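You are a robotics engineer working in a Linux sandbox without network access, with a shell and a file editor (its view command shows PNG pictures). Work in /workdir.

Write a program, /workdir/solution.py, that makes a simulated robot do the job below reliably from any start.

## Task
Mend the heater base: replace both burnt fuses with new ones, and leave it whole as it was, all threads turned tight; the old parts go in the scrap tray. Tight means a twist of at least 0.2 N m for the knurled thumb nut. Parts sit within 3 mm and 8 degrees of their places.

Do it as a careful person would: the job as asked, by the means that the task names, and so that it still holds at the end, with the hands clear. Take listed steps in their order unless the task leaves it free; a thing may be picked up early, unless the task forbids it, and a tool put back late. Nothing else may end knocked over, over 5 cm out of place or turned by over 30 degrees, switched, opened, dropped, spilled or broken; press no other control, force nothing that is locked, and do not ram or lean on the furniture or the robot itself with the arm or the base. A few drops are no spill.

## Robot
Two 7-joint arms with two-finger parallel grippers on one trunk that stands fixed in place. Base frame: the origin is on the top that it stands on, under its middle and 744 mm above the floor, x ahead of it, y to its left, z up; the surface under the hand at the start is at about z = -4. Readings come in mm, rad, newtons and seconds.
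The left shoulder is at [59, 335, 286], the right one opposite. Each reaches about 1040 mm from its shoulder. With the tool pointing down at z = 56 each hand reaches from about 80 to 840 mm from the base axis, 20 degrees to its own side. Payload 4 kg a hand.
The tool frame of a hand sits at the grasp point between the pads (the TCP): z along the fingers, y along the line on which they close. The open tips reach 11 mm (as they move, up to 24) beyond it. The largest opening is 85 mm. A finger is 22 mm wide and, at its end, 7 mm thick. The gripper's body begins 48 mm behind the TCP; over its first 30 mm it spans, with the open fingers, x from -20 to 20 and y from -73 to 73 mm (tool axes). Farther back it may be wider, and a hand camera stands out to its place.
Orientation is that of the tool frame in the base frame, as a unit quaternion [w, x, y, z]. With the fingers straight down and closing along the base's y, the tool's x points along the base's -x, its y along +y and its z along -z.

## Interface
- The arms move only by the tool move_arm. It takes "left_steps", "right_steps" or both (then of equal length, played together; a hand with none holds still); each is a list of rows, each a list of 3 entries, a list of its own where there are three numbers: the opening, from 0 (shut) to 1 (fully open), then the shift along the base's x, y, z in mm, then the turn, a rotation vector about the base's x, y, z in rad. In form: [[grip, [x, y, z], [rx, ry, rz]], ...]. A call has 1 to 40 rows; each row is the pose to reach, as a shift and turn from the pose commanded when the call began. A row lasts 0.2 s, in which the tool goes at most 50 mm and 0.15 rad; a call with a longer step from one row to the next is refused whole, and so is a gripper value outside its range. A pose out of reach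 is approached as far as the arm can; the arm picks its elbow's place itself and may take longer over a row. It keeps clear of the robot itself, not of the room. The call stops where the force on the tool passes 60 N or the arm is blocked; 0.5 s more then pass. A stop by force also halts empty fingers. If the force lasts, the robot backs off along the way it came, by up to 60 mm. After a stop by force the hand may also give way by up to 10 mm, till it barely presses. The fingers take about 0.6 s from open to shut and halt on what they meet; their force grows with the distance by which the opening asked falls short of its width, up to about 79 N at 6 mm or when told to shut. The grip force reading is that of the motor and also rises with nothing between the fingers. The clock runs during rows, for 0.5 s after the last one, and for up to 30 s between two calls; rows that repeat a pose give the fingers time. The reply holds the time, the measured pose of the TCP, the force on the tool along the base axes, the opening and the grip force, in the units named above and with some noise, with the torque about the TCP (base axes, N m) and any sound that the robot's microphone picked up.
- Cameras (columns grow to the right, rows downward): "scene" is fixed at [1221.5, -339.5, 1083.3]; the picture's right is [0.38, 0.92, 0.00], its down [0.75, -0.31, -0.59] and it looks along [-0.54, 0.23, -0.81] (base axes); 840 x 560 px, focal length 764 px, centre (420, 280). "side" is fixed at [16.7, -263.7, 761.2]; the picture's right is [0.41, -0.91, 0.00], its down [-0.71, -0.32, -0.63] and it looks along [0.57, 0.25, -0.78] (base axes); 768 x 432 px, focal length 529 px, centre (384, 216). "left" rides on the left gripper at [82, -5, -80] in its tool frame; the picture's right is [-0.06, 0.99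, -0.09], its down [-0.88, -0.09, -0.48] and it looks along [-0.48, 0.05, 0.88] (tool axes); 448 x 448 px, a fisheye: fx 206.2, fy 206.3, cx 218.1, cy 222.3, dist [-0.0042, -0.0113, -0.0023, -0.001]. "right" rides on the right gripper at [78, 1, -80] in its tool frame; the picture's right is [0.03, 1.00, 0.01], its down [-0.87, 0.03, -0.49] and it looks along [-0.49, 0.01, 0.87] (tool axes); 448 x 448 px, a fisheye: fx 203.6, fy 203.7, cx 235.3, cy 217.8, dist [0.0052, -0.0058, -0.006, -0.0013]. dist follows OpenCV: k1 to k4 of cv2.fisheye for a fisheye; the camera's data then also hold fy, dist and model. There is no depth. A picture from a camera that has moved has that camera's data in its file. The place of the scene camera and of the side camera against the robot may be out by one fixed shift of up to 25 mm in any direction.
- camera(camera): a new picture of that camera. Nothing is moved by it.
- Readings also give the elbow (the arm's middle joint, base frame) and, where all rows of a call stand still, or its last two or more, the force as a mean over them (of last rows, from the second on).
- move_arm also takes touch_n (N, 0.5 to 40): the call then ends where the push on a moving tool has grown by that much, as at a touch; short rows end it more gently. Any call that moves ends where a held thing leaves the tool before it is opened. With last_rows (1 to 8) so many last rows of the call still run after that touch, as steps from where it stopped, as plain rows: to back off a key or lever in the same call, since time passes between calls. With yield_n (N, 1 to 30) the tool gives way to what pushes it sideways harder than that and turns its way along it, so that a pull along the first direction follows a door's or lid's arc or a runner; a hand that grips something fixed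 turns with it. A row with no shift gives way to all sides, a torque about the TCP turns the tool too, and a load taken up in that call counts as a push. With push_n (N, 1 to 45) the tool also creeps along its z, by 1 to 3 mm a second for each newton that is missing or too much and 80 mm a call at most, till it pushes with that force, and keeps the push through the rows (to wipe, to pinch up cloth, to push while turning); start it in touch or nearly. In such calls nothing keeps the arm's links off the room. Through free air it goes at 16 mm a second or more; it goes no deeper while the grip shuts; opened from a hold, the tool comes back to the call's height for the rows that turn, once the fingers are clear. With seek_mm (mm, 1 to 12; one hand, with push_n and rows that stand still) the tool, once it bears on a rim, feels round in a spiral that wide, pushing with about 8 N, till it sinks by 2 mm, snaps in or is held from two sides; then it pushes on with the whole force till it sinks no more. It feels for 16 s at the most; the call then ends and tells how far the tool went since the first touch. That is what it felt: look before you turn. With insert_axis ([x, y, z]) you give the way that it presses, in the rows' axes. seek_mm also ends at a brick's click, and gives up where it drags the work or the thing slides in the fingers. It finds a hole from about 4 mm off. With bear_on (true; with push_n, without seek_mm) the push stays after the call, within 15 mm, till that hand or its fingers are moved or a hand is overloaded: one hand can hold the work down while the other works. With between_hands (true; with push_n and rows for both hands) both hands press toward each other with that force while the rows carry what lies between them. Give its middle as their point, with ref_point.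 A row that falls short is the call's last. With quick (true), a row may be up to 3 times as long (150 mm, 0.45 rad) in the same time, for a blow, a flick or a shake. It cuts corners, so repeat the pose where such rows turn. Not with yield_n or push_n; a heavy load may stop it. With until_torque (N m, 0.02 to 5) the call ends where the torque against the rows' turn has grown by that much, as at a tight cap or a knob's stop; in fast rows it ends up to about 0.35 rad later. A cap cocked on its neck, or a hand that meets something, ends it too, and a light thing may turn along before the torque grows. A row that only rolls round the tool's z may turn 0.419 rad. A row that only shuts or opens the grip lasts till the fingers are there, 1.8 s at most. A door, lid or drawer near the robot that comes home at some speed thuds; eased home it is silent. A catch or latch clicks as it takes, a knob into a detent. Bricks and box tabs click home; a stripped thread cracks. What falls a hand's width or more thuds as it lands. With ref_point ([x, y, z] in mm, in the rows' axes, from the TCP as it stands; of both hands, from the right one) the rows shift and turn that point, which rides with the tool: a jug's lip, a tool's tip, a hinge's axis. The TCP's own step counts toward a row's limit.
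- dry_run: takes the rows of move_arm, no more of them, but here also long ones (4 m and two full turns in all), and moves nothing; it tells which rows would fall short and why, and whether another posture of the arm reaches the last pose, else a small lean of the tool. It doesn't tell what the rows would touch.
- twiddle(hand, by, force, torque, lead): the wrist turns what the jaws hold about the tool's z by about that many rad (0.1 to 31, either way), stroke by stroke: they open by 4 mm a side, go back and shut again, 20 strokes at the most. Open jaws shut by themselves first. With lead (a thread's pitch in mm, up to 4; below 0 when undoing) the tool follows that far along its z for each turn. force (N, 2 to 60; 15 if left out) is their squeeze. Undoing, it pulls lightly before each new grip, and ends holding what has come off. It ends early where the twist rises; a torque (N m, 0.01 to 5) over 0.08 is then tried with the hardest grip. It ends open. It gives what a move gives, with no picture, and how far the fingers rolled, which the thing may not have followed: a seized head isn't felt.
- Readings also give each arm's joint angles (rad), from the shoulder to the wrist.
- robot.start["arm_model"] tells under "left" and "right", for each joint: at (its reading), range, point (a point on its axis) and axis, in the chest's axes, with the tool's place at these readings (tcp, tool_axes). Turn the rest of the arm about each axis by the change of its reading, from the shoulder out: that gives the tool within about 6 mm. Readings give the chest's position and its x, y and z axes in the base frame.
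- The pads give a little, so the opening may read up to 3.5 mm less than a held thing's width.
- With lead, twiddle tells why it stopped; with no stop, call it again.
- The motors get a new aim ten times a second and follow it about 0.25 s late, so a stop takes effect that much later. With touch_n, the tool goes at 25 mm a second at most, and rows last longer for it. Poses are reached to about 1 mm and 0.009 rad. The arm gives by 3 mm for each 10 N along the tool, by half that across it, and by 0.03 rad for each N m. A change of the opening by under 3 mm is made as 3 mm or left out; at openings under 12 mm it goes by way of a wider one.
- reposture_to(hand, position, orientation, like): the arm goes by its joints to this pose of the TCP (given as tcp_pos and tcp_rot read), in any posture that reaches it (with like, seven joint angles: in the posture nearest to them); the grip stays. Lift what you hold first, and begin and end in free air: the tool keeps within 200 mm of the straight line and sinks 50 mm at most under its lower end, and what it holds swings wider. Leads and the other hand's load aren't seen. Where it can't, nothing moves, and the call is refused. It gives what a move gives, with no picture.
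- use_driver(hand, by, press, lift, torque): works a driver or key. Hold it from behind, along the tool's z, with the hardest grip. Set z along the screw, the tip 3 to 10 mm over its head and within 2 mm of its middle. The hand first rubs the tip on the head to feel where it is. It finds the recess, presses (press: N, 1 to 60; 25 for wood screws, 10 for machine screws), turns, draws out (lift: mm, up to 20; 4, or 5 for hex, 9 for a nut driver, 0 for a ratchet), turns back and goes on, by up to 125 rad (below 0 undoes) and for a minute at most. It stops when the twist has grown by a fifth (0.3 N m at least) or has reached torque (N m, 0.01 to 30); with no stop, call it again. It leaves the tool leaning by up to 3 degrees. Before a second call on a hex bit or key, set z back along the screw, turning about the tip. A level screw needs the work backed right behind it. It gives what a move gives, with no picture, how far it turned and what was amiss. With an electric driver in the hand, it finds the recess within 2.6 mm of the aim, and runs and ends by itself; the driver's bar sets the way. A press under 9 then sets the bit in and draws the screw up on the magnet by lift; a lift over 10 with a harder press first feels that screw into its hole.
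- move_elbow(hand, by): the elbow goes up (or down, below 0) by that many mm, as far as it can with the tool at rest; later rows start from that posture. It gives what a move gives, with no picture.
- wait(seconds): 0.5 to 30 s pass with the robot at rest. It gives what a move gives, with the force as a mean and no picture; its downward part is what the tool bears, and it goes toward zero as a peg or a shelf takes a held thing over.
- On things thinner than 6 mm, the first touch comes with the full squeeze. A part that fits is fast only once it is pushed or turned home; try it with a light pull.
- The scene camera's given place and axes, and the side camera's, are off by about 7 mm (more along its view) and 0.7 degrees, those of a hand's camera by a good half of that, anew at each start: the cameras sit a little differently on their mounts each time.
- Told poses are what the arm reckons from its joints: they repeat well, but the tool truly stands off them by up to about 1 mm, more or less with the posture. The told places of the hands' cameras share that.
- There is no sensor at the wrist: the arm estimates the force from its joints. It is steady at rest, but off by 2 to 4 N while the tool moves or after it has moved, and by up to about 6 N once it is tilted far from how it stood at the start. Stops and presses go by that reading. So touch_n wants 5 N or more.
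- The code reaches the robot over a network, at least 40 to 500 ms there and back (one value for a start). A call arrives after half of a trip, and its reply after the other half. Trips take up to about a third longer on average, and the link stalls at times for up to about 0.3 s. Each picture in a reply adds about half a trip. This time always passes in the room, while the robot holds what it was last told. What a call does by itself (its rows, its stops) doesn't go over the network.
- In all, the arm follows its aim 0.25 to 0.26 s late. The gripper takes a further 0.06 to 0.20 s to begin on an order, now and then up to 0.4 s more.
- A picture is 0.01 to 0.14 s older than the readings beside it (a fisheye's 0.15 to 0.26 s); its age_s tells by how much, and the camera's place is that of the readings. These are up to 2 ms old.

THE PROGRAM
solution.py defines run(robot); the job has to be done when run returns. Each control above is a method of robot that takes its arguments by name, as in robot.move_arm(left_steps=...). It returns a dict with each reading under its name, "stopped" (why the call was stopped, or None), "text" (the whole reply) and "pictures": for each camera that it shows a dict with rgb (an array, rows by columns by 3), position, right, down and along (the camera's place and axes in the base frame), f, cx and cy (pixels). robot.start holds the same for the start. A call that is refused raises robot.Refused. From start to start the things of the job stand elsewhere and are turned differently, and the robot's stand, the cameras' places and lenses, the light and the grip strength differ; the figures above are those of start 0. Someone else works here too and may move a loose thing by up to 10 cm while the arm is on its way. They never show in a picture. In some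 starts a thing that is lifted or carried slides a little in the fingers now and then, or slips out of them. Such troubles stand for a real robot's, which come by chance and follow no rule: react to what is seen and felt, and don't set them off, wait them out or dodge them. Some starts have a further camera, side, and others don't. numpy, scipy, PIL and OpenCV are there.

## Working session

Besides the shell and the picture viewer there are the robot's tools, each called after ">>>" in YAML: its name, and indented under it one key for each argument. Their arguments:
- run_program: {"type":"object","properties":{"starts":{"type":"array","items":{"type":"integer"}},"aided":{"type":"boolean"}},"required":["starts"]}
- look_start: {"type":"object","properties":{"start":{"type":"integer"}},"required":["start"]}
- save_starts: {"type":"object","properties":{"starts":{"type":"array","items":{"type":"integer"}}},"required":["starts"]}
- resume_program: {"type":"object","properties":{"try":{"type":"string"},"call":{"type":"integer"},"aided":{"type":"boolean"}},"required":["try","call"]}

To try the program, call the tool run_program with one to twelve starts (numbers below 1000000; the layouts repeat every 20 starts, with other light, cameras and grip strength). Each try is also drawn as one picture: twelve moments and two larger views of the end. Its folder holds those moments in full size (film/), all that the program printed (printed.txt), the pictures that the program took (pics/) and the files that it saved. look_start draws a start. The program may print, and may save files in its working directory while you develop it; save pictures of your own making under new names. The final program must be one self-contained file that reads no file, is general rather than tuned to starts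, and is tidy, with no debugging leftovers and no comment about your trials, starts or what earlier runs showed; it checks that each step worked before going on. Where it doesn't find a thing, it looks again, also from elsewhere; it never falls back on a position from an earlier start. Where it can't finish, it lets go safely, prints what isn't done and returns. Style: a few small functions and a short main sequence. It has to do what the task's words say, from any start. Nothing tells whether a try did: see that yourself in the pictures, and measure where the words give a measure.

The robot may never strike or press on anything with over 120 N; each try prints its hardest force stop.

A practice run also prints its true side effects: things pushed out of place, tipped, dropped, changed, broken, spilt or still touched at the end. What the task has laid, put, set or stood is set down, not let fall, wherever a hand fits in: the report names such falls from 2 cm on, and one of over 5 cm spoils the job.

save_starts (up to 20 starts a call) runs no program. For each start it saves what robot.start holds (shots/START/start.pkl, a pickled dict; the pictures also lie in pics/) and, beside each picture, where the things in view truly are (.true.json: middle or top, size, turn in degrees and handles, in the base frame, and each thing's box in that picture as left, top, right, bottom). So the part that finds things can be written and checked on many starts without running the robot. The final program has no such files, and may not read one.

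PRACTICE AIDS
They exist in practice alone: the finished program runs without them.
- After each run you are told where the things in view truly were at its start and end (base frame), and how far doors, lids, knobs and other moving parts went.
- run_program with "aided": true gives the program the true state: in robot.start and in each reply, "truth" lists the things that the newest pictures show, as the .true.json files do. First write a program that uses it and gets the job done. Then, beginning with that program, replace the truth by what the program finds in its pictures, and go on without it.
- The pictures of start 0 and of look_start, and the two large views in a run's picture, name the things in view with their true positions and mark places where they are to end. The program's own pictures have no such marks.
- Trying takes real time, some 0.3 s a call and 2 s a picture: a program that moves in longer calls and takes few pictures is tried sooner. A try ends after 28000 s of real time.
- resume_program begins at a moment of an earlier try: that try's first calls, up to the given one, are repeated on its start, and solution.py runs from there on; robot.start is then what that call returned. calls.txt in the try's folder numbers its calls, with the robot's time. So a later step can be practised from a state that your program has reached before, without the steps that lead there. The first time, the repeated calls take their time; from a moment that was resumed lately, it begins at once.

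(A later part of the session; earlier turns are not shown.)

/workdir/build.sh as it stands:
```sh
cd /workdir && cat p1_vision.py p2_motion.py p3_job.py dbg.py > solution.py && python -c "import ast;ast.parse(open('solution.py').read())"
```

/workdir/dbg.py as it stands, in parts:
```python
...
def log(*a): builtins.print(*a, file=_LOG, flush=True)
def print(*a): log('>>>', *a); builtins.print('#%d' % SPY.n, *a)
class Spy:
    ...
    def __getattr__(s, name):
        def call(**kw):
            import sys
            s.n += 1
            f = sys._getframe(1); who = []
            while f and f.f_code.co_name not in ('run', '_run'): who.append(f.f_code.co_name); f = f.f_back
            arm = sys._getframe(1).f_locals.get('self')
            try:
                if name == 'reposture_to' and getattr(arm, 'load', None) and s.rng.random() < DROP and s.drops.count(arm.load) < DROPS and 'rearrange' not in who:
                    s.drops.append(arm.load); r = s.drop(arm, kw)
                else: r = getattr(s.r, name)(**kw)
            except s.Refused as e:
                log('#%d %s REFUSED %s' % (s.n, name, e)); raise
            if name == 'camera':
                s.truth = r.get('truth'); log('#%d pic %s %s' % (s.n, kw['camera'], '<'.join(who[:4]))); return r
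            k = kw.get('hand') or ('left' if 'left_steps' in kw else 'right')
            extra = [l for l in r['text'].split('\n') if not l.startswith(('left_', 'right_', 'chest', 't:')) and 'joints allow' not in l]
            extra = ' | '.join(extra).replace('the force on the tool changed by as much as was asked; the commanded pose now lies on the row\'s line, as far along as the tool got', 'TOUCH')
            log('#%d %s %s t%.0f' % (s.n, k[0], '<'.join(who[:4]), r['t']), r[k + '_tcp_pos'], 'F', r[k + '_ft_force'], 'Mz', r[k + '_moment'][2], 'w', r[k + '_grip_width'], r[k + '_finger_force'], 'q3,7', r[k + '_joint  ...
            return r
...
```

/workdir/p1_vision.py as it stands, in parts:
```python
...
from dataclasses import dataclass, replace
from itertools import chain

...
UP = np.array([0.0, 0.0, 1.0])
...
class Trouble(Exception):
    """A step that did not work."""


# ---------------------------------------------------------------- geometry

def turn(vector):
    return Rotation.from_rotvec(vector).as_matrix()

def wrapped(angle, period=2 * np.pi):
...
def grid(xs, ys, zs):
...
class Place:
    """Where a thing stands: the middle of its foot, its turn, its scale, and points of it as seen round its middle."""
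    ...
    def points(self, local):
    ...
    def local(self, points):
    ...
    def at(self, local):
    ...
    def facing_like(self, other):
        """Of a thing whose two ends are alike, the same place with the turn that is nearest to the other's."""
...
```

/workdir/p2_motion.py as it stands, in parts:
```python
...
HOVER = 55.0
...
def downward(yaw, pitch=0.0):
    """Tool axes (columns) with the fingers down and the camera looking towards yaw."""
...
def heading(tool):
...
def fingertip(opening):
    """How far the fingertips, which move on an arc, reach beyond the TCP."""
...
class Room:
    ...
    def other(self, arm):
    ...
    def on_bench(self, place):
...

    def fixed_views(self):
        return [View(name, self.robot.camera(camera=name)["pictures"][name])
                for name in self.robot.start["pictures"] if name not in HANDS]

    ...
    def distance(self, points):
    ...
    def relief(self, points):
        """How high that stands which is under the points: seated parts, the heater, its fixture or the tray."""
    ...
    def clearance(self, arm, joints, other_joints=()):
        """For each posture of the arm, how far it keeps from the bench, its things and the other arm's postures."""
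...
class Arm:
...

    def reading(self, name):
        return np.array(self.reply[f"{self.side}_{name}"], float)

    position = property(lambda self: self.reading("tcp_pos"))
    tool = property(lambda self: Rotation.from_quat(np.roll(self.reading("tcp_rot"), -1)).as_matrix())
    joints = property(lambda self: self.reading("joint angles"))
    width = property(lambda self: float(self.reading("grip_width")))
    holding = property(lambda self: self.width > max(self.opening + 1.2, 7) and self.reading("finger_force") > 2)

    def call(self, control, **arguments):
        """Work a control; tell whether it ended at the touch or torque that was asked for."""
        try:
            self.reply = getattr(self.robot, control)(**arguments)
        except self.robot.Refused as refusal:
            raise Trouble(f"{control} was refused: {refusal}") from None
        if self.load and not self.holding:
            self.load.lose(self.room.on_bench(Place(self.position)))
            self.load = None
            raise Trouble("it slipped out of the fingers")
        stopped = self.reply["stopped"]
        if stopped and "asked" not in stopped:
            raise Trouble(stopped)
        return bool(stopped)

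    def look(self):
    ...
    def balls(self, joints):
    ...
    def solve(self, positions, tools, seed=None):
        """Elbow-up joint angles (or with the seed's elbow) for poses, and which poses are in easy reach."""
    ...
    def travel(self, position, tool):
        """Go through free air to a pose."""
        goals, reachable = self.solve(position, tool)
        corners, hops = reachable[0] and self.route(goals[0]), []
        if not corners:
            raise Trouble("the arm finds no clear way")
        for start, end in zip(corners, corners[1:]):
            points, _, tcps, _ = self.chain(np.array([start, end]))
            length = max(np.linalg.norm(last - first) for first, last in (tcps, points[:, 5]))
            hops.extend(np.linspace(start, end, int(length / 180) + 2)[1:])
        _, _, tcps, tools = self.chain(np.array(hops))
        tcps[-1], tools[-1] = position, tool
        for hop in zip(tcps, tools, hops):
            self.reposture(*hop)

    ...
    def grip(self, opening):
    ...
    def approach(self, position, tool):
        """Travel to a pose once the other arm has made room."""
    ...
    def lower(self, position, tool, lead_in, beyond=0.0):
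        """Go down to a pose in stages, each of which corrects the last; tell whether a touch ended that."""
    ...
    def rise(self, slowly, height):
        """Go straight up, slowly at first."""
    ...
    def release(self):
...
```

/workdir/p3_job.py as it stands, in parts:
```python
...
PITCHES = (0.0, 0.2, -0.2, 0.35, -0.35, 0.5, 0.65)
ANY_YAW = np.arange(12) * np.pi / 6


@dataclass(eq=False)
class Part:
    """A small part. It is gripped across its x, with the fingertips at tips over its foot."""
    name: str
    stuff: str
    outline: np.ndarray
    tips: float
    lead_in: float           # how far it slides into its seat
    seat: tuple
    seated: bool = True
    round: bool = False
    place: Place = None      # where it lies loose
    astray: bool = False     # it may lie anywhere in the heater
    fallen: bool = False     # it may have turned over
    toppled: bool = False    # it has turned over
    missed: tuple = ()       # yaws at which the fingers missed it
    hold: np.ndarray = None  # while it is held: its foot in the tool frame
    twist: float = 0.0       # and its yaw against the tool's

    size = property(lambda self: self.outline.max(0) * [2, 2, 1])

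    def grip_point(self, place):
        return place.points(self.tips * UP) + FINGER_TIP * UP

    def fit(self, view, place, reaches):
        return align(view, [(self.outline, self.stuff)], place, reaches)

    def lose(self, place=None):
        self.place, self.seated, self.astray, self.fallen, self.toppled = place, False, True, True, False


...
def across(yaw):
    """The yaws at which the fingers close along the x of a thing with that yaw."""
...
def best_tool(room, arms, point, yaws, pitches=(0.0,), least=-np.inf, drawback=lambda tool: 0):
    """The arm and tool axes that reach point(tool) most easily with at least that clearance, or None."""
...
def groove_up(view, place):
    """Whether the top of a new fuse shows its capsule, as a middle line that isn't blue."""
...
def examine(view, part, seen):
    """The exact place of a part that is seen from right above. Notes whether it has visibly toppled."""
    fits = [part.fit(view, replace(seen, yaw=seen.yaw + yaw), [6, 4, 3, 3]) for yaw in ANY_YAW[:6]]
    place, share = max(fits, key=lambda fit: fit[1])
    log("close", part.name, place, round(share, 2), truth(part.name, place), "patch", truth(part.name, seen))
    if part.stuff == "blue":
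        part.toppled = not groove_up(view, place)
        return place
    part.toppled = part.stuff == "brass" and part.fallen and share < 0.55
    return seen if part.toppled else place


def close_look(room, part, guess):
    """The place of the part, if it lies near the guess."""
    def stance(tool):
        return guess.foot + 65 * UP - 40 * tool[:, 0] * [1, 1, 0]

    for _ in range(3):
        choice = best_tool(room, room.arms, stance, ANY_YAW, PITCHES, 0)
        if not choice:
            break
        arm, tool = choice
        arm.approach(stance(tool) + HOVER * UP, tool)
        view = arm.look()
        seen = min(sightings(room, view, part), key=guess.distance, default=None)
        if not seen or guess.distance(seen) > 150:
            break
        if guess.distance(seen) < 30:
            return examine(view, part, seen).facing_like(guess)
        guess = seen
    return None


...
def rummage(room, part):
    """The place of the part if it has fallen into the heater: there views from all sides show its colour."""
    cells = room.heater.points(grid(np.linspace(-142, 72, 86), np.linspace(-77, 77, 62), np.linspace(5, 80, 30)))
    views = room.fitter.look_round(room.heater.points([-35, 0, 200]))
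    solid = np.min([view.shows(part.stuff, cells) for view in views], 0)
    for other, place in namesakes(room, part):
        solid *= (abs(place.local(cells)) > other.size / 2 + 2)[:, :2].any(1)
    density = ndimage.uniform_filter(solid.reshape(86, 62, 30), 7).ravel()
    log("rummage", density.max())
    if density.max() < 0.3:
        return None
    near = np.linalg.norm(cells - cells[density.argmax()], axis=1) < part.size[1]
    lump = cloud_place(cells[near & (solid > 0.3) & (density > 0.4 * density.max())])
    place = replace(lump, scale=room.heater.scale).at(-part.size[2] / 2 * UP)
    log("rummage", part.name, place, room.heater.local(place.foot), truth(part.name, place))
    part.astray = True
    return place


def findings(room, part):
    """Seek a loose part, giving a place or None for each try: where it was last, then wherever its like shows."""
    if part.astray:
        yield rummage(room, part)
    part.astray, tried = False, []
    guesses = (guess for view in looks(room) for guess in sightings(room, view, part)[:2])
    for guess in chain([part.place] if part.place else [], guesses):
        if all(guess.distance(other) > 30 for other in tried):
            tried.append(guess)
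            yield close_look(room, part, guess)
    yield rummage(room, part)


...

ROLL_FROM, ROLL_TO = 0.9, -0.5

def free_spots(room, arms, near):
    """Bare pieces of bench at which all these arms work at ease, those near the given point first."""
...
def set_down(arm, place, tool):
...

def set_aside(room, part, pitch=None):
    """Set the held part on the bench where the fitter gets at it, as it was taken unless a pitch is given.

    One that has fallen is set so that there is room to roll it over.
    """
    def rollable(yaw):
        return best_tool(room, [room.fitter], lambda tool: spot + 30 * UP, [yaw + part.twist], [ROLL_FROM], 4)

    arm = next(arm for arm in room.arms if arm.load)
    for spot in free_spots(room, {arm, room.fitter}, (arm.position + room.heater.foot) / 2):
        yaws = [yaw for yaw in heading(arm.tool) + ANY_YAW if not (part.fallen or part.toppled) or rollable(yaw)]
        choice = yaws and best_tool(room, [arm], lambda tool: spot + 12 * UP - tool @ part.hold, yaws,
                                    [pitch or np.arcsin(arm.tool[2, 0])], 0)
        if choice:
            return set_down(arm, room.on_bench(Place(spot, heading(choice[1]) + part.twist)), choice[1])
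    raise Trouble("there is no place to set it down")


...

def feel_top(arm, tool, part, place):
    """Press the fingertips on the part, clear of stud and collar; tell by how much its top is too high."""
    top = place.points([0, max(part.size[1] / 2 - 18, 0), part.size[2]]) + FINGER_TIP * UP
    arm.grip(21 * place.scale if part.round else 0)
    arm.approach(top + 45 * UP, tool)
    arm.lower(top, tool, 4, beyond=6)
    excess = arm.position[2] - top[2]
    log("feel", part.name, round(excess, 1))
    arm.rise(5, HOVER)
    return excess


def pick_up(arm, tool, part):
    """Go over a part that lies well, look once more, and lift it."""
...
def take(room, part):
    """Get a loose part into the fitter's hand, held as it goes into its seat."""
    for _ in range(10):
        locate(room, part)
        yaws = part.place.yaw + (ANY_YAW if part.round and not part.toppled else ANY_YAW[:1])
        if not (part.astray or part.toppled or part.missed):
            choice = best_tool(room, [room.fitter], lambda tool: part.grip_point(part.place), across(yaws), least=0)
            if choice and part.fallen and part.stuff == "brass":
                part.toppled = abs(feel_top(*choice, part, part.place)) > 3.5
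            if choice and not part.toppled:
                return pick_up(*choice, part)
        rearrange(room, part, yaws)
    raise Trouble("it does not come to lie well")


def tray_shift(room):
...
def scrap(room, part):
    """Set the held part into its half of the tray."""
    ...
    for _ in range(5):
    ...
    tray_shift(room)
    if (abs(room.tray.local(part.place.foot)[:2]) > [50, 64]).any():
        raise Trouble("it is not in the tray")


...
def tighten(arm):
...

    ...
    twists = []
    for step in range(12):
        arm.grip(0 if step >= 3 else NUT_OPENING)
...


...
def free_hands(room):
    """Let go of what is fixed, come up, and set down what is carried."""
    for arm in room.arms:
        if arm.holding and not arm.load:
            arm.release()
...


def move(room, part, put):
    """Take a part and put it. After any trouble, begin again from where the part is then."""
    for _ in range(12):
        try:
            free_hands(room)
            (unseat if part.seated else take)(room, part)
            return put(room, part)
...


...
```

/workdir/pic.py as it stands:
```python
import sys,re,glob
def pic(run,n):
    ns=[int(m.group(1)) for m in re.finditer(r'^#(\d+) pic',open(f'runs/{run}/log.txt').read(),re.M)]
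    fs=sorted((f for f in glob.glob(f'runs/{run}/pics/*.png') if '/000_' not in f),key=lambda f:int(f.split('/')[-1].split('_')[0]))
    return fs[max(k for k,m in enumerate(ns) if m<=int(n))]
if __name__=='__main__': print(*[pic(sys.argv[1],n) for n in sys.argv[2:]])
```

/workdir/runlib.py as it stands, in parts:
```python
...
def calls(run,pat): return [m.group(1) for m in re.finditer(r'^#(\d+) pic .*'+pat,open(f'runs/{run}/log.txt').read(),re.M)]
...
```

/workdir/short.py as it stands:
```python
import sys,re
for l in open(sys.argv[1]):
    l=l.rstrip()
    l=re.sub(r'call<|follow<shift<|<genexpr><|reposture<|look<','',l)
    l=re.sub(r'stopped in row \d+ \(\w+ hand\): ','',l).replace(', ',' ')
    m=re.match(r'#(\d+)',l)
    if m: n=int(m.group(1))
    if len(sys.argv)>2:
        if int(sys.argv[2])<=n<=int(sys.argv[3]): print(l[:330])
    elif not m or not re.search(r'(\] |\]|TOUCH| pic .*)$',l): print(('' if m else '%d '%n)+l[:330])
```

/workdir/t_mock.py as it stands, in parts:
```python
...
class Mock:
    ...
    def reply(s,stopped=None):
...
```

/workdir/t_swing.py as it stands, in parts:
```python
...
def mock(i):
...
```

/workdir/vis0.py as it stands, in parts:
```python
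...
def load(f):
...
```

```bash
cd /workdir && cat t_mock.py t_mock_extra.py; cat t_map.py | head -30
```

```text
"""kinematic mock: python t_mock.py layout[:seed] ...   (seed>0 jiggles things)"""
import sys,os
os.environ['OMP_NUM_THREADS']=os.environ['OPENBLAS_NUM_THREADS']='1'
src=open('t_map.py').read(); exec(src[:src.index("if __name__=='__main__':\n  tiles")])
cv2.setNumThreads(1)
class Mock:
    class Refused(Exception): pass
    def __init__(s,i,seed):
        s.room,T=mock(i); s.start=start(i+20*(seed%2)); s.rng=np.random.default_rng(seed*100+i); s.seed=seed; s.n=0; s.L=[]
        s.q={a.side:np.array(s.start[a.side+'_joint angles']) for a in s.room.arms}; s.open={'left':85,'right':85}; s.held={'left':None,'right':None}
        H=s.room.heater
        s.things=[['thumb nut',H.at([0,0,53])],['clamp bar',H.at([0,0,41])],['burnt fuse',H.at([0,24,32])],['burnt fuse',H.at([0,-24,32])]]+[['new fuse',Place(np.r_[t['centre'][:2],-4.],np.radians(t['yaw']),H.scale)] for t in T if 'new' in t['name']]
        if seed>1:
            t=s.things[4+seed%2]
            for _ in range(50):
                a=s.rng.uniform(0,6.3); p=t[1].foot+s.rng.uniform(40,100)*np.array([np.cos(a),np.sin(a),0])
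                if s.room.distance(p[None])[0]>18 and np.linalg.norm(p-s.things[5-seed%2][1].foot)>40: t[1]=Place(p,s.rng.uniform(0,6.3),H.scale); break
        s.worst=99; s.length=0; s.over=0
    def arm(s,side): return s.room.arms[side=='right']
    def pose(s,side): _,_,p,R=s.arm(side).chain(s.q[side][None]); return p[0],Rotation.from_matrix(R[0]).as_matrix()
    def reply(s,stopped=None):
        s.n+=1; r=dict(stopped=stopped,text='')
        for k in s.q:
            p,R=s.pose(k); r.update({k+'_tcp_pos':p,k+'_tcp_rot':np.roll(Rotation.from_matrix(R).as_quat(),1),k+'_joint angles':s.q[k],k+'_grip_width':s.held[k][3] if s.held[k] else s.open[k],k+'_finger_force':30*bool(s.held[k]),k+'_moment':[0,0,1.0*bool(s.held[k])]})
            if s.held[k]:
                t,rel,dy,_=s.held[k]; t[1]=Place(p+R@rel,heading(R)+dy,t[1].scale)
        return r
    def check(s,side,path):
        o='left' if side=='right' else 'right'; c=s.room.clearance(s.arm(side),path,[s.q[o]]).min()
        if c<s.worst: s.worst=c; s.worst_at=s.n
    def reposture_to(s,hand,position,orientation,like):
        q,ok=s.arm(hand).solve(np.array(position),Rotation.from_quat(np.roll(orientation,-1)).as_matrix(),np.array(like))
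        path=np.linspace(s.q[hand],q[0],12)
        if s.n>6: s.check(hand,path)
        if s.held[hand]: s.length+=np.linalg.norm(np.diff(s.arm(hand).chain(path)[2],axis=0),axis=1).sum()
        s.q[hand]=q[0]; s.L.append('#%d %s to %s pitch %.2f q7 %.1f'%(s.n,hand[0],np.round(position),s.pose(hand)[1][2,0],q[0][6])); return s.reply()
    def move_arm(s,left_steps=None,right_steps=None,touch_n=None,until_torque=None):
        k='left' if left_steps else 'right'; g,d,w=(left_steps or right_steps)[-1]; p,R=s.pose(k); p=p+d; R=turn(w)@R; stop=None; g*=85
        if touch_n:
            low=(p+R@s.held[k][1]) if s.held[k] else p+23.8*R[:,2]; H=s.room.heater
            floor=H.points([0,0,{'t':59,'c':41}.get(s.held[k][0][0][0],32)])[2] if s.held[k] and np.linalg.norm((low-H.foot)[:2])<40 else -4
            if not s.held[k] and g<23 and np.linalg.norm((low-H.foot)[:2])<40: floor=max(t[1].foot[2]+{'t':9,'c':12}.get(t[0][0],18)*H.scale for t in s.things)
            if low[2]<floor: p=p+(floor-low[2])*UP; stop='asked'
        if until_torque and until_torque<1: stop='asked'
        q,ok=s.arm(k).solve(p,R,s.q[k]); s.q[k]=np.clip(q[0],[-9,-2.2,-9,0,-9,-2.08,-3],[9,2.2,9,2.55,9,2.08,3])
        if np.linalg.norm((p-s.room.heater.foot)[:2])>40 and not stop: s.check(k,q)
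        if s.held[k] and g>s.held[k][3]: s.L.append('   put %s %s'%(s.held[k][0][0],s.held[k][0][1].foot.round())); s.held[k]=None
        elif not s.held[k] and g<s.open[k]:
            tip=p+23.8*R[:,2]; t=min(s.things,key=lambda t:np.linalg.norm(t[1].foot+8*UP-tip))
            if np.linalg.norm(t[1].foot+8*UP-tip)<14:
                w=t[1].scale*{'t':26.4,'c':24.8}.get(t[0][0],18 if abs(np.sin(heading(R)-t[1].yaw))>.7 else 24)
                if g<w: s.held[k]=(t,(t[1].foot-p)@R,t[1].yaw-heading(R),w)
        s.open[k]=g; return s.reply(stop)
    def camera(s,camera):
        pic=dict(s.start['pictures'][camera])
        if camera in HANDS:
            R0=Rotation.from_quat(np.roll(s.start[camera+'_tcp_rot'],-1)).as_matrix(); p,R=s.pose(camera); M=R@R0.T
            pic['position']=p+M@(np.array(pic['position'])-s.start[camera+'_tcp_pos'])
            for a in ('right','down','along'): pic[a]=M@pic[a]
            pic['rgb']=np.zeros((16,16,3))
        return dict(pictures={camera:pic})
def jig(p,k): return Place(p.foot*[1,1,0]+k*np.r_[M.rng.normal(0,1,2),0],p.yaw+k*M.rng.normal(0,.004),p.scale)
def search(views,pattern,facing=None):
    r=M.room; return (jig(r.heater,1) if pattern is HEATER else jig(r.tray,2) if pattern is TRAY else jig(r.leaflet,8)),.8
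def refine(views,pattern,place): return (place if pattern is HEATER else jig(M.room.leaflet,6)),1
def calibrate(views,heater): return replace(M.room.heater),np.zeros(6)
def align(view,solids,place,reaches):
    if solids is HEATER_BODY: return replace(M.room.heater),.6-.02*abs(place.foot[2]+4)
    t=min(M.things,key=lambda t:np.linalg.norm(t[1].foot-place.foot))[1]
    return Place(np.r_[t.foot[:2],place.foot[2]],place.yaw+wrapped(t.yaw-place.yaw,np.pi),t.scale,place.cloud),.8*(t.distance(place)<15)
def sightings(room,view,part):
    return [replace(t[1],cloud=grid(np.linspace(-.5,.5,8)*part.size[0],np.linspace(-.5,.5,20)*part.size[1],0)@turn(t[1].yaw*UP).T) for t in M.things if t[0]==part.name and t[1].foot[2]<5 and view.project(t[1].foot).min()>0 and t[1].distance(M.room.tray)>50]
def truth(*a): return ''
def print(*a): M.L.append('>>> '+' '.join(map(str,a))); M.out.append('#%d '%M.n+a[0])
if os.path.exists('t_mock_extra.py'): exec(open('t_mock_extra.py').read())
def one(arg):
    global M
    i,seed=(list(map(int,arg.split(':')))+[0])[:2]; M=Mock(i,seed); M.out=[]
    try: run(M)
    except Exception as e:
        import traceback; M.L.append(traceback.format_exc()); M.out.append('CRASH '+repr(e))
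    open('tmp/mock_%s.txt'%arg,'w').write('\n'.join(M.L))
    side=[l.split()[1] for l in M.L if l[0]=='#'][-1]
    return '%-6s %s calls %d carry %4.0f worst %3.0f@%d %s'%(arg,side,M.n,M.length,M.worst,M.worst_at,' | '.join(M.out[:1]+M.out[1:][-1:]))
if __name__=='__main__':
    import multiprocessing as mp, builtins
    with mp.Pool(os.cpu_count()) as P:
        for o in P.imap(one,sys.argv[1:]): builtins.print(o,flush=True)
_travel=Arm.travel
def travel(self,p,R):
    try: return _travel(self,p,R)
    except Trouble as e:
        g,ok=self.solve(p,R); ends=np.array([self.joints,g[0]]); o=self.room.other(self)
        c,r=self.balls(np.linspace(*ends,30)); d=self.room.distance(c)-r
        raise Trouble('NOWAY %s %s -> %s %s q7 %s ends %s %s direct %.0f ball %d other at %s'%(self.side,*self.chain(ends)[2].round(),ok,ends[:,6].round(1),self.room.clearance(self,ends).round(),self.room.clearance(self,ends,[o.joints]).round(),d.min(),d.min(0).argmin(),o.position.round()))
Arm.travel=travel
def groove_up(view,place): return True
def rummage(*a): return None
exec(open('p1_vision.py').read()+open('p2_motion.py').read()+open('p3_job.py').read())
from truth import *
np.set_printoptions(suppress=True,precision=2,linewidth=200)
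src=open('t_swing.py').read(); exec(src[src.index('class R'):src.index("if __name__")])
def log(*a): pass
if __name__=='__main__':
  tiles=[]
  for i in range(20):
    room,T=mock(i); k=0.28
    im=np.full((int(1050*k),int(1300*k),3),230,np.uint8); P=lambda p:np.int32(np.c_[(700-np.atleast_2d(p)[:,1])*k,(900-np.atleast_2d(p)[:,0])*k])
    box=lambda pl,a,b,c,d,col:cv2.fillPoly(im,[P(pl.points([[a,c,0],[b,c,0],[b,d,0],[a,d,0]]))],col)
    box(room.leaflet,-210,210,0,192,(170,170,170)); box(room.heater,-161,91,-96,96,(60,60,60)); box(room.tray,-55,55,-69,69,(0,0,220))
    for p,r,c in [((0,0),55,(90,50,50))]+[(a.shoulder,48,(255,255,255)) for a in room.arms]+[(t['centre'],14,(255,120,0)) for t in T if 'new' in t['name']]+[(room.heater.foot,14,(0,200,230))]: cv2.circle(im,tuple(P(np.array(p))[0]),int(r*k),c,-1)
    for a in room.arms:
        for r in (245,735): cv2.circle(im,tuple(P(a.shoulder)[0]),int(r*k),(0,150,0) if a.side=='left' else (150,0,150),1)
    cv2.putText(im,str(i),(5,22),0,.8,(0,0,0),2); im[0]=im[:,0]=0; tiles.append(im)
  cv2.imwrite('tmp/map.png',np.vstack([np.hstack(tiles[r*4:r*4+4]) for r in range(5)]))
```

```bash
cd /workdir && for f in runs/019_start*/log.txt runs/020_start*/log.txt; do awk -v f=$f '/^>>>/{p=$0} /^rummage [0-9]/{ if ($2<0.7) {printf "%s %.2f | %s\n", substr(f,6,11), $2, p}} /^rummage [a-z]/{ if ($0 ~ /new fuse/) print "    ", $0}' $f; done | uniq | cut -c1-170
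cat > tmp/t57.py <<'EOF'
src=open('t_map.py').read(); exec(src[:src.index("if __name__=='__main__':\n  tiles")])
room,T=mock(17)
room.heater=Place(np.array([263.39,127.16,-5.8]),np.radians(269.3),.967); room.leaflet=Place(np.array([383.56,7.45,0]),np.radians(266.4),1.04)
arm=room.arms[1]; room.fitter=arm
p=np.array([271.3,18.6,75.3])
for yaw in np.arange(0,6.28,.01):
    q,ok=arm.solve(p,downward(yaw))
    if abs(q[0,6]-.559)<.006: break
print(yaw,q,room.clearance(arm,q))
for h in (75,130,180,260,350):
    q,ok=arm.solve(np.r_[p[:2],h],downward(yaw)); c,r=arm.balls(q); d=room.distance(c)-r; print(h,ok,d.min(),d.argmin())
print(room.arms[0].position)
EOF
python tmp/t57.py; grep -n "^#[0-9]* l " runs/019_start57/log.txt | tail -2 | cut -c1-150
```

```text
019_start47 0.04 | >>> thumb nut: it slipped out of the fingers
019_start49 0.28 | >>> burnt fuse: it slipped out of the fingers
019_start51 0.02 | >>> thumb nut: it slipped out of the fingers
019_start51 0.69 | >>> burnt fuse: it slipped out of the fingers
019_start51 0.20 | >>> new fuse: it slipped out of the fingers
019_start51 0.18 | >>> new fuse: it slipped out of the fingers
019_start53 0.04 | >>> thumb nut: it slipped out of the fingers
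019_start53 0.29 | >>> burnt fuse: it slipped out of the fingers
     rummage new fuse <[251.51 108.14  13.3 ] -99.1 0.952> [-34.4  -65.82  17.12] ERR [-1.49  0.14] 49 tilt 90
019_start53 0.19 | >>> clamp bar: it slipped out of the fingers
019_start57 0.03 | >>> thumb nut: it slipped out of the fingers
019_start58 0.02 | >>> thumb nut: it slipped out of the fingers
019_start58 0.02 | >>> clamp bar: it slipped out of the fingers
019_start58 0.38 | >>> burnt fuse: it slipped out of the fingers
019_start58 0.36 | >>> burnt fuse: the fingers missed it
019_start58 0.38 | >>> burnt fuse: the fingers missed it
019_start58 0.40 | >>> burnt fuse: the fingers missed it
019_start58 0.39 | >>> burnt fuse: the fingers missed it
019_start58 0.37 | >>> burnt fuse: the fingers missed it
019_start58 0.40 | >>> burnt fuse: the fingers missed it
019_start58 0.39 | >>> burnt fuse: the fingers missed it
019_start58 0.40 | >>> burnt fuse: the fingers missed it
020_start85 0.50 | >>> new fuse: it slipped out of the fingers
     rummage new fuse <[319.76 280.48  65.96] -46.0 1.065> [-54.9  -75.96  63.09] 
020_start88 0.00 | >>> thumb nut: it slipped out of the fingers
4.72 [[1.02 0.57 0.   1.96 0.   0.62 0.56]] [30.66]
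75 [ True] 30.47291939658775 6
130 [ True] 72.99999483000074 4
180 [ True] 86.27162893379409 19
260 [ True] 92.77167777304726 19
350 [ True] 95.62535376873541 19
[410.9 630.5 296.8]
2:#2 l call<reposture<straighten<survey t3 [400.2, 482.2, 346.5] F [-1.2, -1.1, -0.8] Mz -0.03 w 85.1 0.1 q3,7 [0.3, -2.121] 
3:#3 l call<reposture<straighten<survey t5 [400.2, 482.0, 349.9] F [-0.4, -0.3, -0.4] Mz -0.11 w 85.1 0.0 q3,7 [0.023, -1.908] 
```

```bash
cd /workdir && python short.py runs/020_start85/log.txt 308 345 | cut -c1-200; python sheet.py tmp/a.png 3 1.3 $(python - <<'EOF'
from runlib import *
print(*[pic('020_start85',n) for n in calls('020_start85','rummage')])
EOF
)
```

```text
#308 r <genexpr> t558 [183.2 -37.3 55.2] F [-0.1 0.4 1.9] Mz -0.02 w 30.8 0.1 q3,7 [-0.035 0.89]
#309 r <genexpr> t559 [183.1 -37.3 45.4] F [-1.4 1.3 1.7] Mz -0.14 w 30.8 0.1 q3,7 [-0.031 0.887]
#310 r <genexpr> t561 [183.4 -37.2 31.6] F [0.1 1.0 2.2] Mz -0.06 w 30.8 0.0 q3,7 [-0.033 0.887]
#311 r follow<grip<grasp t562 [183.4 -37.3 31.5] F [0.3 0.2 2.7] Mz 0.01 w 19.2 19.7 q3,7 [-0.035 0.892]
#312 r follow<rise<grasp t563 [183.6 -37.8 87.2] F [-1.9 -0.7 -2.1] Mz -0.31 w 19.2 0.4 q3,7 [-0.023 0.935]
>>> new fuse: it slipped out of the fingers
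#313 r travel<approach t566 [279.5 115.9 138.6] F [-1.0 -2.6 -0.4] Mz -0.12 w 19.2 18.8 q3,7 [-0.059 1.449]
#314 r travel<approach t568 [361.1 207.3 211.8] F [-2.2 -2.0 -1.2] Mz 0.08 w 19.2 18.9 q3,7 [-0.061 1.986]
#315 pic right look_round<rummage<findings
#316 r travel<approach t575 [361.3 207.9 211.8] F [-1.1 -0.4 0.3] Mz -0.12 w 19.2 19.1 q3,7 [0.0 0.016]
#317 pic right look_round<rummage<findings
#318 r travel<approach t582 [361.3 207.6 211.5] F [-1.4 -0.5 0.4] Mz -0.07 w 19.2 19.7 q3,7 [0.021 -1.979]
#319 pic right look_round<rummage<findings
rummage 0.5049611
rummage new fuse <[319.76 280.48  65.96] -46.0 1.065> [-54.9  -75.96  63.09]
rearrange False right [319.92 280.32  91.89] yaw -136 pitch 0.00 width 6
#320 r travel<approach t588 [319.5 280.2 146.9] F [1.1 -0.4 0.0] Mz -0.16 w 19.2 19.3 q3,7 [-0.028 -0.407]
#321 r follow<grip<grasp t589 [319.5 280.2 146.6] F [0.9 -0.2 0.3] Mz -0.15 w 19.2 18.8 q3,7 [-0.028 -0.407]
#322 r <genexpr> t591 [320.1 280.6 115.1] F [-0.4 -0.4 2.1] Mz -0.08 w 19.2 19.0 q3,7 [-0.028 -0.408]
#323 r <genexpr> t592 [319.9 280.1 105.8] F [0.5 0.4 1.4] Mz -0.16 w 19.2 19.3 q3,7 [-0.026 -0.415]
#324 r <genexpr> t594 [319.7 279.8 91.4] F [-0.2 0.0 1.9] Mz -0.02 w 19.2 18.8 q3,7 [-0.028 -0.408]
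#325 r follow<grip<grasp t595 [320.1 280.3 92.2] F [-1.6 -0.2 0.6] Mz -0.02 w 19.2 33.8 q3,7 [-0.028 -0.408]
#326 r follow<rise<grasp t596 [319.7 279.9 147.0] F [-0.1 -0.7 -1.1] Mz -0.29 w 19.2 33.6 q3,7 [-0.03 -0.407]
#327 pic scene fixed_views<free_spots<set_aside<rearrange
#328 pic side fixed_views<free_spots<set_aside<rearrange
#329 r travel<approach t605 [207.8 372.6 80.1] F [0.5 -0.9 1.2] Mz -0.1 w 19.2 33.6 q3,7 [0.01 -1.637]
#330 r <genexpr> t607 [208.2 371.4 40.8] F [-0.5 -0.8 0.7] Mz -0.07 w 19.2 33.3 q3,7 [0.009 -1.635]
#331 r <genexpr> t608 [208.6 371.9 36.6] F [-0.5 -1.0 2.9] Mz 0.0 w 19.2 33.5 q3,7 [0.01 -1.635] TOUCH
#332 r follow<grip<release t610 [208.6 371.9 36.6] F [-1.3 -0.4 1.4] Mz -0.08 w 30.1 0.0 q3,7 [0.005 -1.632]
#333 r follow<rise<release t611 [208.3 371.2 90.9] F [0.0 -0.9 -0.2] Mz -0.15 w 30.1 0.1 q3,7 [0.009 -1.632]
#334 r travel<approach t618 [208.1 332.4 118.4] F [0.3 1.3 0.4] Mz -0.16 w 30.1 0.1 q3,7 [-0.031 0.206]
#335 pic right close_findings<locate
close new fuse <[208.5  371.26  -1.2 ] -109.5 1.065> 0.77  patch
groove 0.0
#336 r follow<grip<pick_up t619 [208.1 332.5 118.4] F [0.8 1.5 0.1] Mz -0.14 w 39.9 0.2 q3,7 [-0.033 0.215]
#337 r travel<approach t625 [208.4 370.8 86.5] F [-1.1 -0.3 0.2] Mz -0.12 w 39.9 0.0 q3,7 [0.059 -1.689]
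#338 pic right pick_up<take<move
again new fuse <[208.76 371.54  -1.2 ] 254.9 1.065> 0.77
#339 r follow<grip<grasp t626 [208.4 370.8 86.5] F [-1.1 -0.3 0.2] Mz -0.13 w 31.1 0.0 q3,7 [0.059 -1.689]
#340 r <genexpr> t628 [209.0 371.7 55.4] F [-0.7 -0.7 2.3] Mz -0.18 w 31.1 0.3 q3,7 [0.051 -1.611]
#341 r <genexpr> t630 [209.0 371.7 44.8] F [-0.3 0.5 2.1] Mz -0.16 w 31.1 0.0 q3,7 [0.051 -1.609]
#342 r <genexpr> t631 [208.1 371.6 32.3] F [-0.6 -0.5 1.3] Mz -0.21 w 31.1 0.1 q3,7 [0.005 -1.632]
#343 r follow<grip<grasp t633 [208.3 371.4 31.8] F [-1.1 -1.4 0.9] Mz -0.22 w 19.2 19.5 q3,7 [0.007 -1.634]
#344 r follow<rise<grasp t634 [207.9 371.1 86.0] F [-1.2 0.8 -1.2] Mz -0.13 w 19.2 19.6 q3,7 [0.009 -1.632]
#345 r travel<approach t636 [302.9 281.5 150.6] F [-0.5 1.2 -0.8] Mz -0.27 w 19.2 19.4 q3,7 [0.033 -1.714]
```

View /workdir/tmp/a.png

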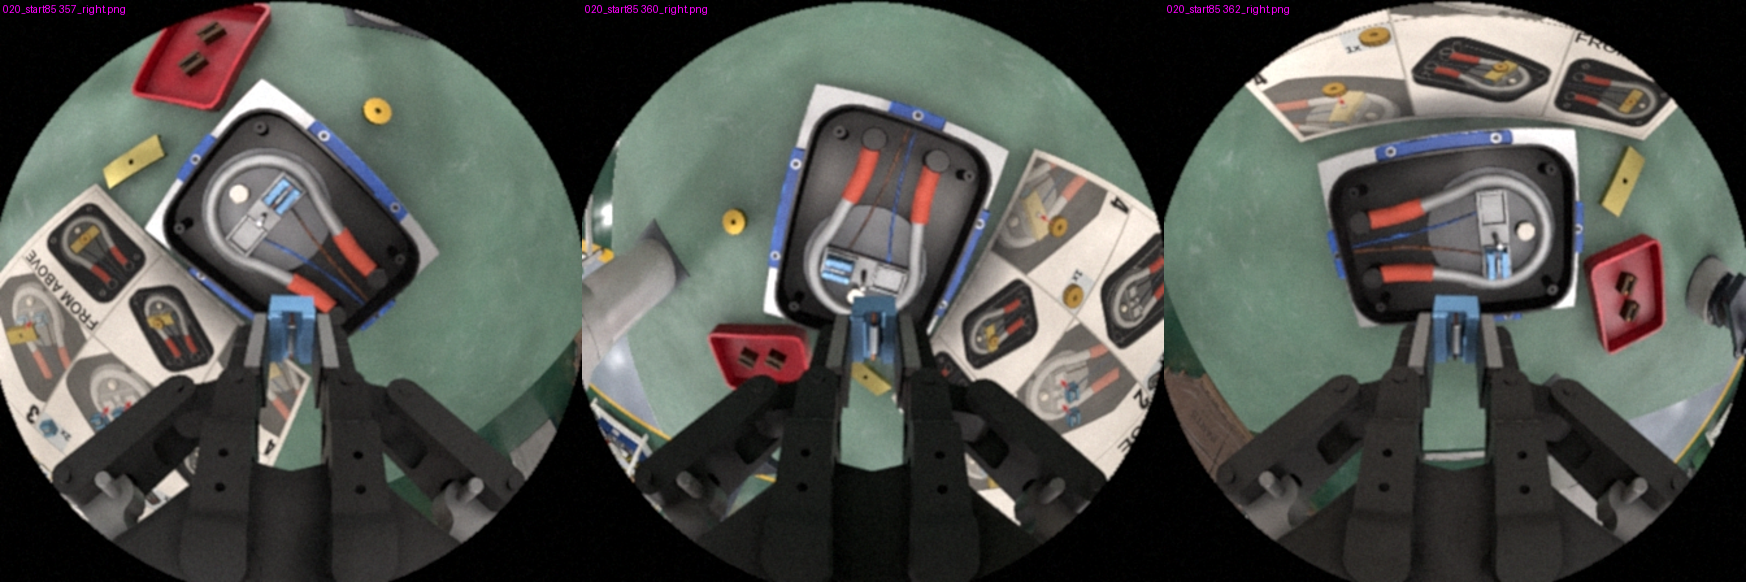

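```bash
cd /workdir && python - <<'EOF'
import re
def sub(path, old, new):
    s = open(path).read()
    assert s.count(old) == 1, (path, old, s.count(old))
    open(path, 'w').write(s.replace(old, new))
def between(path, a, b, new):
    s = open(path).read(); i = s.index(a); j = s.index(b, i)
    open(path, 'w').write(s[:i] + new + s[j:])

sub('p1_vision.py', '''    """A step that did not work."""
''', '''    """A step that did not work."""


class NoWay(Trouble):
    """A move that the arm can't make."""
''')
sub('p1_vision.py', 'from itertools import chain', 'from itertools import chain, product')

sub('p2_motion.py', '''            raise Trouble(f"{control} was refused: {refusal}") from None
        if self.load and not self.holding:
            self.load.lose(self.room.on_bench(Place(self.position)))
            self.load = None
            raise Trouble("it slipped out of the fingers")
        stopped = self.reply["stopped"]
        if stopped and "asked" not in stopped:
            raise Trouble(stopped)
        return bool(stopped)
''', '''            raise NoWay(f"{control} was refused: {refusal}") from None
        stopped = self.reply["stopped"]
        if self.load and not self.holds():
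            self.load.lose(self.room.on_bench(Place(self.position)))
            self.load = None
            raise Trouble("it slipped out of the fingers")
        if stopped and "asked" not in stopped:
            raise Trouble(stopped)
        return bool(stopped)

    def holds(self):
        """Whether something is between the fingers. A slack reading counts only if a second one agrees."""
        if not self.squeezing:
            self.reply = self.robot.wait(seconds=0.5)
        return self.squeezing
''')
sub('p2_motion.py', '    holding = property', '    squeezing = property')
sub('p2_motion.py', 'raise Trouble("the arm finds no clear way")', 'raise NoWay("the arm finds no clear way")')

P = 'p3_job.py'
sub(P, '''    missed: tuple = ()       # yaws at which the fingers missed it
''', '''    berth: Place = None      # where it was set to be rolled over
    missed: tuple = ()       # yaws at which the fingers missed it
''')
between(P, '''    if part.stuff == "blue":
        part.toppled''', 'def close_look', '''    misshapen = part.stuff == "brass" and part.fallen and share < 0.55
    part.toppled = misshapen or part.stuff == "blue" and not groove_up(view, place)
    return seen if part.toppled else place


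''')
sub(P, 'return examine(view, part, seen).facing_like(guess)', 'return examine(view, part, seen)')
sub(P, '''    if density.max() < 0.3:
''', '''    if density.max() < MORE_THAN_WIRES[part.stuff]:
''')
sub(P, '''ANY_YAW = np.arange(12) * np.pi / 6
''', '''ANY_YAW = np.arange(12) * np.pi / 6
MORE_THAN_WIRES = {"brass": 0.12, "blue": 0.3, "burnt": 0.47}
''')
sub(P, '''            yield close_look(room, part, guess)
''', '''            with suppress(NoWay):
                yield close_look(room, part, guess)
''')
between(P, 'def set_aside', 'def feel_top', '''def roller(room, berth):
    """An arm that has room to roll a part over at that place and heading, or None."""
    tools = np.array([downward(berth.yaw, pitch) for pitch in np.linspace(*ROLL_PITCHES, 5)] * 2)
    for arm in room.fitter, room.other(room.fitter):
        joints, reached = arm.solve(berth.foot + np.repeat([[30], [30 + HOVER]], 5, 0) * UP, tools)
        if reached.all() and np.ptp(joints, axis=0).max() < 2.2 and room.clearance(arm, joints).min() > 3:
            return arm
    return None


def set_aside(room, part):
    """Set the held part on the bench where the fitter gets at it; in a berth if it may have turned over."""
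    arm = next(arm for arm in room.arms if arm.load)
    spots = free_spots(room, {arm, room.fitter}, (arm.position + room.heater.foot) / 2)
    for berthed, spot in product((part.fallen or part.toppled, False), spots):
        yaws = [yaw for yaw in heading(arm.tool) + ANY_YAW if not berthed or roller(room, Place(spot, yaw + part.twist))]
        choice = yaws and best_tool(room, [arm], lambda tool: spot + 12 * UP - tool @ part.hold, yaws,
                                    [np.arcsin(arm.tool[2, 0])], 0)
        if choice:
            place = room.on_bench(Place(spot, heading(choice[1]) + part.twist))
            part.berth = place if berthed else None
            with suppress(NoWay):
                return set_down(arm, place, choice[1])
    raise Trouble("there is no place to set it down")


def grasp(arm, tool, part, place, point, width, play=2.5):
    """From over the point, go down, grip the part where it has that width (give or take the play), and lift it."""
    arm.grip(width + 12)
    if arm.lower(point, tool, part.size[2] - part.tips):
        arm.shift(arm.position + (fingertip(width - 3) - fingertip(arm.opening) + 0.5) * UP)
    arm.grip(max(width - play - 2, 0))
    if not arm.holds() or abs(arm.width - width) > play:
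        part.missed += (heading(tool),)
        if part.seated:
            part.lose()
        arm.release()
        raise Trouble("the fingers missed it")
    part.seated, part.astray, part.missed, part.place = False, False, (), None
    part.hold = (place.foot - arm.position) @ arm.tool * [1, 0, 1]
    part.twist = 0.0 if arm.width > (part.size[1] - 3) * place.scale else np.pi / 2
    arm.load = part
    arm.rise(part.lead_in + 4, HOVER)


def grasp_squarely(arm, tool, part, place):
    grasp(arm, tool, part, place, part.grip_point(place), part.size[0] * place.scale)
    part.fallen = False


def bite(room, part, tool):
    """How poorly the tool grips a part that lies anyhow, with the best point for the TCP and the width there.

    The fingertips stay above whatever else is between them, and should have nothing under them.
    """
    frame = Place(part.place.foot, heading(tool))
    x, y, z = (part.place.cloud @ turn(frame.yaw * UP)).T
    width = max(np.ptp(y) - 3, part.size[0])
    jaws = grid(np.linspace(-13, 13, 14), np.linspace(-1, 1, 41) * (width / 2 + 26), 0)
    outward = abs(jaws[:, 1]) - width / 2 - 6
    tried = sum(4 * np.exp(-5 * wrapped(frame.yaw - yaw, np.pi) ** 2) for yaw in part.missed)
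    bites = []
    for shift in np.ptp(x) * np.linspace(-0.33, 0.33, 7):
        middle = frame.at([shift, (y.min() + y.max()) / 2, np.average(z, weights=np.exp(-abs(x - shift) / 4))])
        heights = np.maximum(room.relief(middle.points(jaws)) - middle.foot[2], 0)
        between = heights[(outward < 0) & (abs(jaws[:, 0]) < 10)].max()
        under = np.maximum(heights - 2 * np.maximum(outward - 8, 0), 0)
        tips = middle.foot + np.r_[9 * tool[:2, 2], between + 1.5 + 11 * abs(tool[2, 0])]
        bites.append((between + 3 * np.mean(under ** 2) ** 0.5 + abs(shift) / 4 + width / 6 + tried,
                      tips - fingertip(width - 3) * tool[:, 2], width))
    return min(bites, key=lambda bite: bite[0])


def fetch(room, part):
    """Bring a part that lies badly to a better spot, with either arm."""
    choice = best_tool(room, room.arms, lambda tool: bite(room, part, tool)[1],
                       part.place.yaw + np.arange(24) * np.pi / 12, PITCHES, -60 if part.astray else -14,
                       lambda tool: bite(room, part, tool)[0])
    if not choice:
        raise Trouble("it can't be gripped where it lies")
    arm, tool = choice
    _, point, width = bite(room, part, tool)
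    log("fetch", arm.side, point, "cost %.1f yaw %.0f pitch %.2f width %.0f" % (_, np.degrees(heading(tool) - room.heater.yaw), np.arcsin(tool[2, 0]), width), room.heater.local(point + 23 * tool[:, 2]))
    arm.approach(point + HOVER * UP, tool)
    grasp(arm, tool, part, part.place, point, width, 20)
    set_aside(room, part)


def roll_over(room, part):
    """Roll a part in its berth on to its next face. Held by its sides, it then lies crosswise to the berth."""
    berth, part.berth = part.berth, None
    arm, (tool, rolled) = roller(room, berth), (downward(berth.yaw, pitch) for pitch in ROLL_PITCHES)
    if not arm:
        raise Trouble("there is no room to roll it over")
    _, point, width = bite(room, part, tool)
    log("roll", arm.side, point, width)
    arm.approach(point + HOVER * UP, downward(berth.yaw))
    arm.shift(point + HOVER * UP, tool)
    grasp(arm, tool, part, part.place, point, width, 20)
    arm.shift(berth.foot - rolled @ part.hold + HOVER * UP, rolled)
    set_down(arm, berth, rolled)
    part.berth = None if part.twist else berth


''')
sub(P, 'ROLL_FROM, ROLL_TO = 0.9, -0.5', 'ROLL_PITCHES = (0.9, -0.5)')
between(P, '''        yaws = part.place.yaw + (ANY_YAW if part.round''', '''    raise Trouble("it does not come to lie well")''', '''        if not (part.astray or part.toppled or part.missed):
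            yaws = ANY_YAW if part.round else across(part.place.yaw)
            choice = best_tool(room, [room.fitter], lambda tool: part.grip_point(part.place), yaws, least=0)
            if choice and part.fallen and part.stuff == "brass":
                part.toppled = abs(feel_top(*choice, part, part.place)) > 3.5
            if choice and not part.toppled:
                return pick_up(*choice, part)
        berthed = part.berth and part.berth.distance(part.place) < 25
        (roll_over if part.toppled and berthed else fetch)(room, part)
''')
sub(P, '''    if (abs(room.tray.local(part.place.foot)[:2]) > [50, 64]).any():
        raise Trouble("it is not in the tray")
''', '''    if not room.in_tray(part.place):
        raise Trouble("it is not in the tray")
''')
sub('p2_motion.py', '''    def fixed_views(self):''', '''    def in_tray(self, place):
        return bool(place) and (abs(self.tray.local(place.foot)[:2]) < [50, 64]).all()

    def fixed_views(self):''')
sub(P, 'for step in range(12):', 'for step in range(24):')
sub(P, 'if arm.holding and not arm.load', 'if arm.squeezing and not arm.load')
sub(P, '''    for _ in range(12):
        try:
            free_hands(room)
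''', '''    for _ in range(15):
        try:
            free_hands(room)
            if put is scrap and part.missed and room.in_tray(part.place):
                return None
''')
EOF
sed -i "s/'rearrange' not in who/'fetch' not in who and 'roll_over' not in who/" dbg.py; grep -n "holding\|rearrange\|facing_like" p*_*.py | grep -v p3_old; sh build.sh && time timeout 500 python t_mock.py $(seq 0 19)
```

```text
p1_vision.py:75:    def facing_like(self, other):
p3_job.py:170:                                and (part.round or abs(place.facing_like(seat).yaw - seat.yaw) < 0.2))
p3_job.py:355:        room.tray = replace(room.on_bench(found), scale=found.scale).facing_like(before)
0      r calls 243 carry 2143 worst   1@83 
1      l calls 231 carry 2261 worst   2@91 
2      l calls 259 carry 2942 worst   1@87 
3      r calls 246 carry 2129 worst   2@152 
4      r calls 228 carry 1765 worst   2@99 
5      r calls 279 carry 3598 worst   2@168 
6      r calls 237 carry 2315 worst   2@138 
7      l calls 231 carry 2034 worst   2@174 
8      l calls 268 carry 2454 worst  -1@89 
9      l calls 254 carry 2201 worst   2@119 
10     r calls 244 carry 2468 worst   1@81 
11     r calls 238 carry 2209 worst  -1@87 
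12     r calls 234 carry 2182 worst   2@174 
13     l calls 224 carry 2096 worst   0@109 
14     r calls 254 carry 2129 worst   2@85 
15     r calls 277 carry 3942 worst   2@178 
16     l calls 256 carry 2115 worst   2@164 
17     r calls 220 carry 1959 worst  -2@66 
18     l calls 244 carry 2139 worst   2@120 
19     r calls 285 carry 5466 worst   0@191 
real	1m29.480s
user	2m47.124s
sys	0m2.172s
```

```bash
cd /workdir && sed -i 's/^DROP, DROPS, SEED = .*/DROP, DROPS, SEED = 0.35, 1, 1/' dbg.py && sed -i "s/if name == 'reposture_to' and getattr/if 'truth' in s.start and name == 'reposture_to' and getattr/" dbg.py && sh build.sh; grep -c "'truth' in s.start" solution.py
```

```text
1
```

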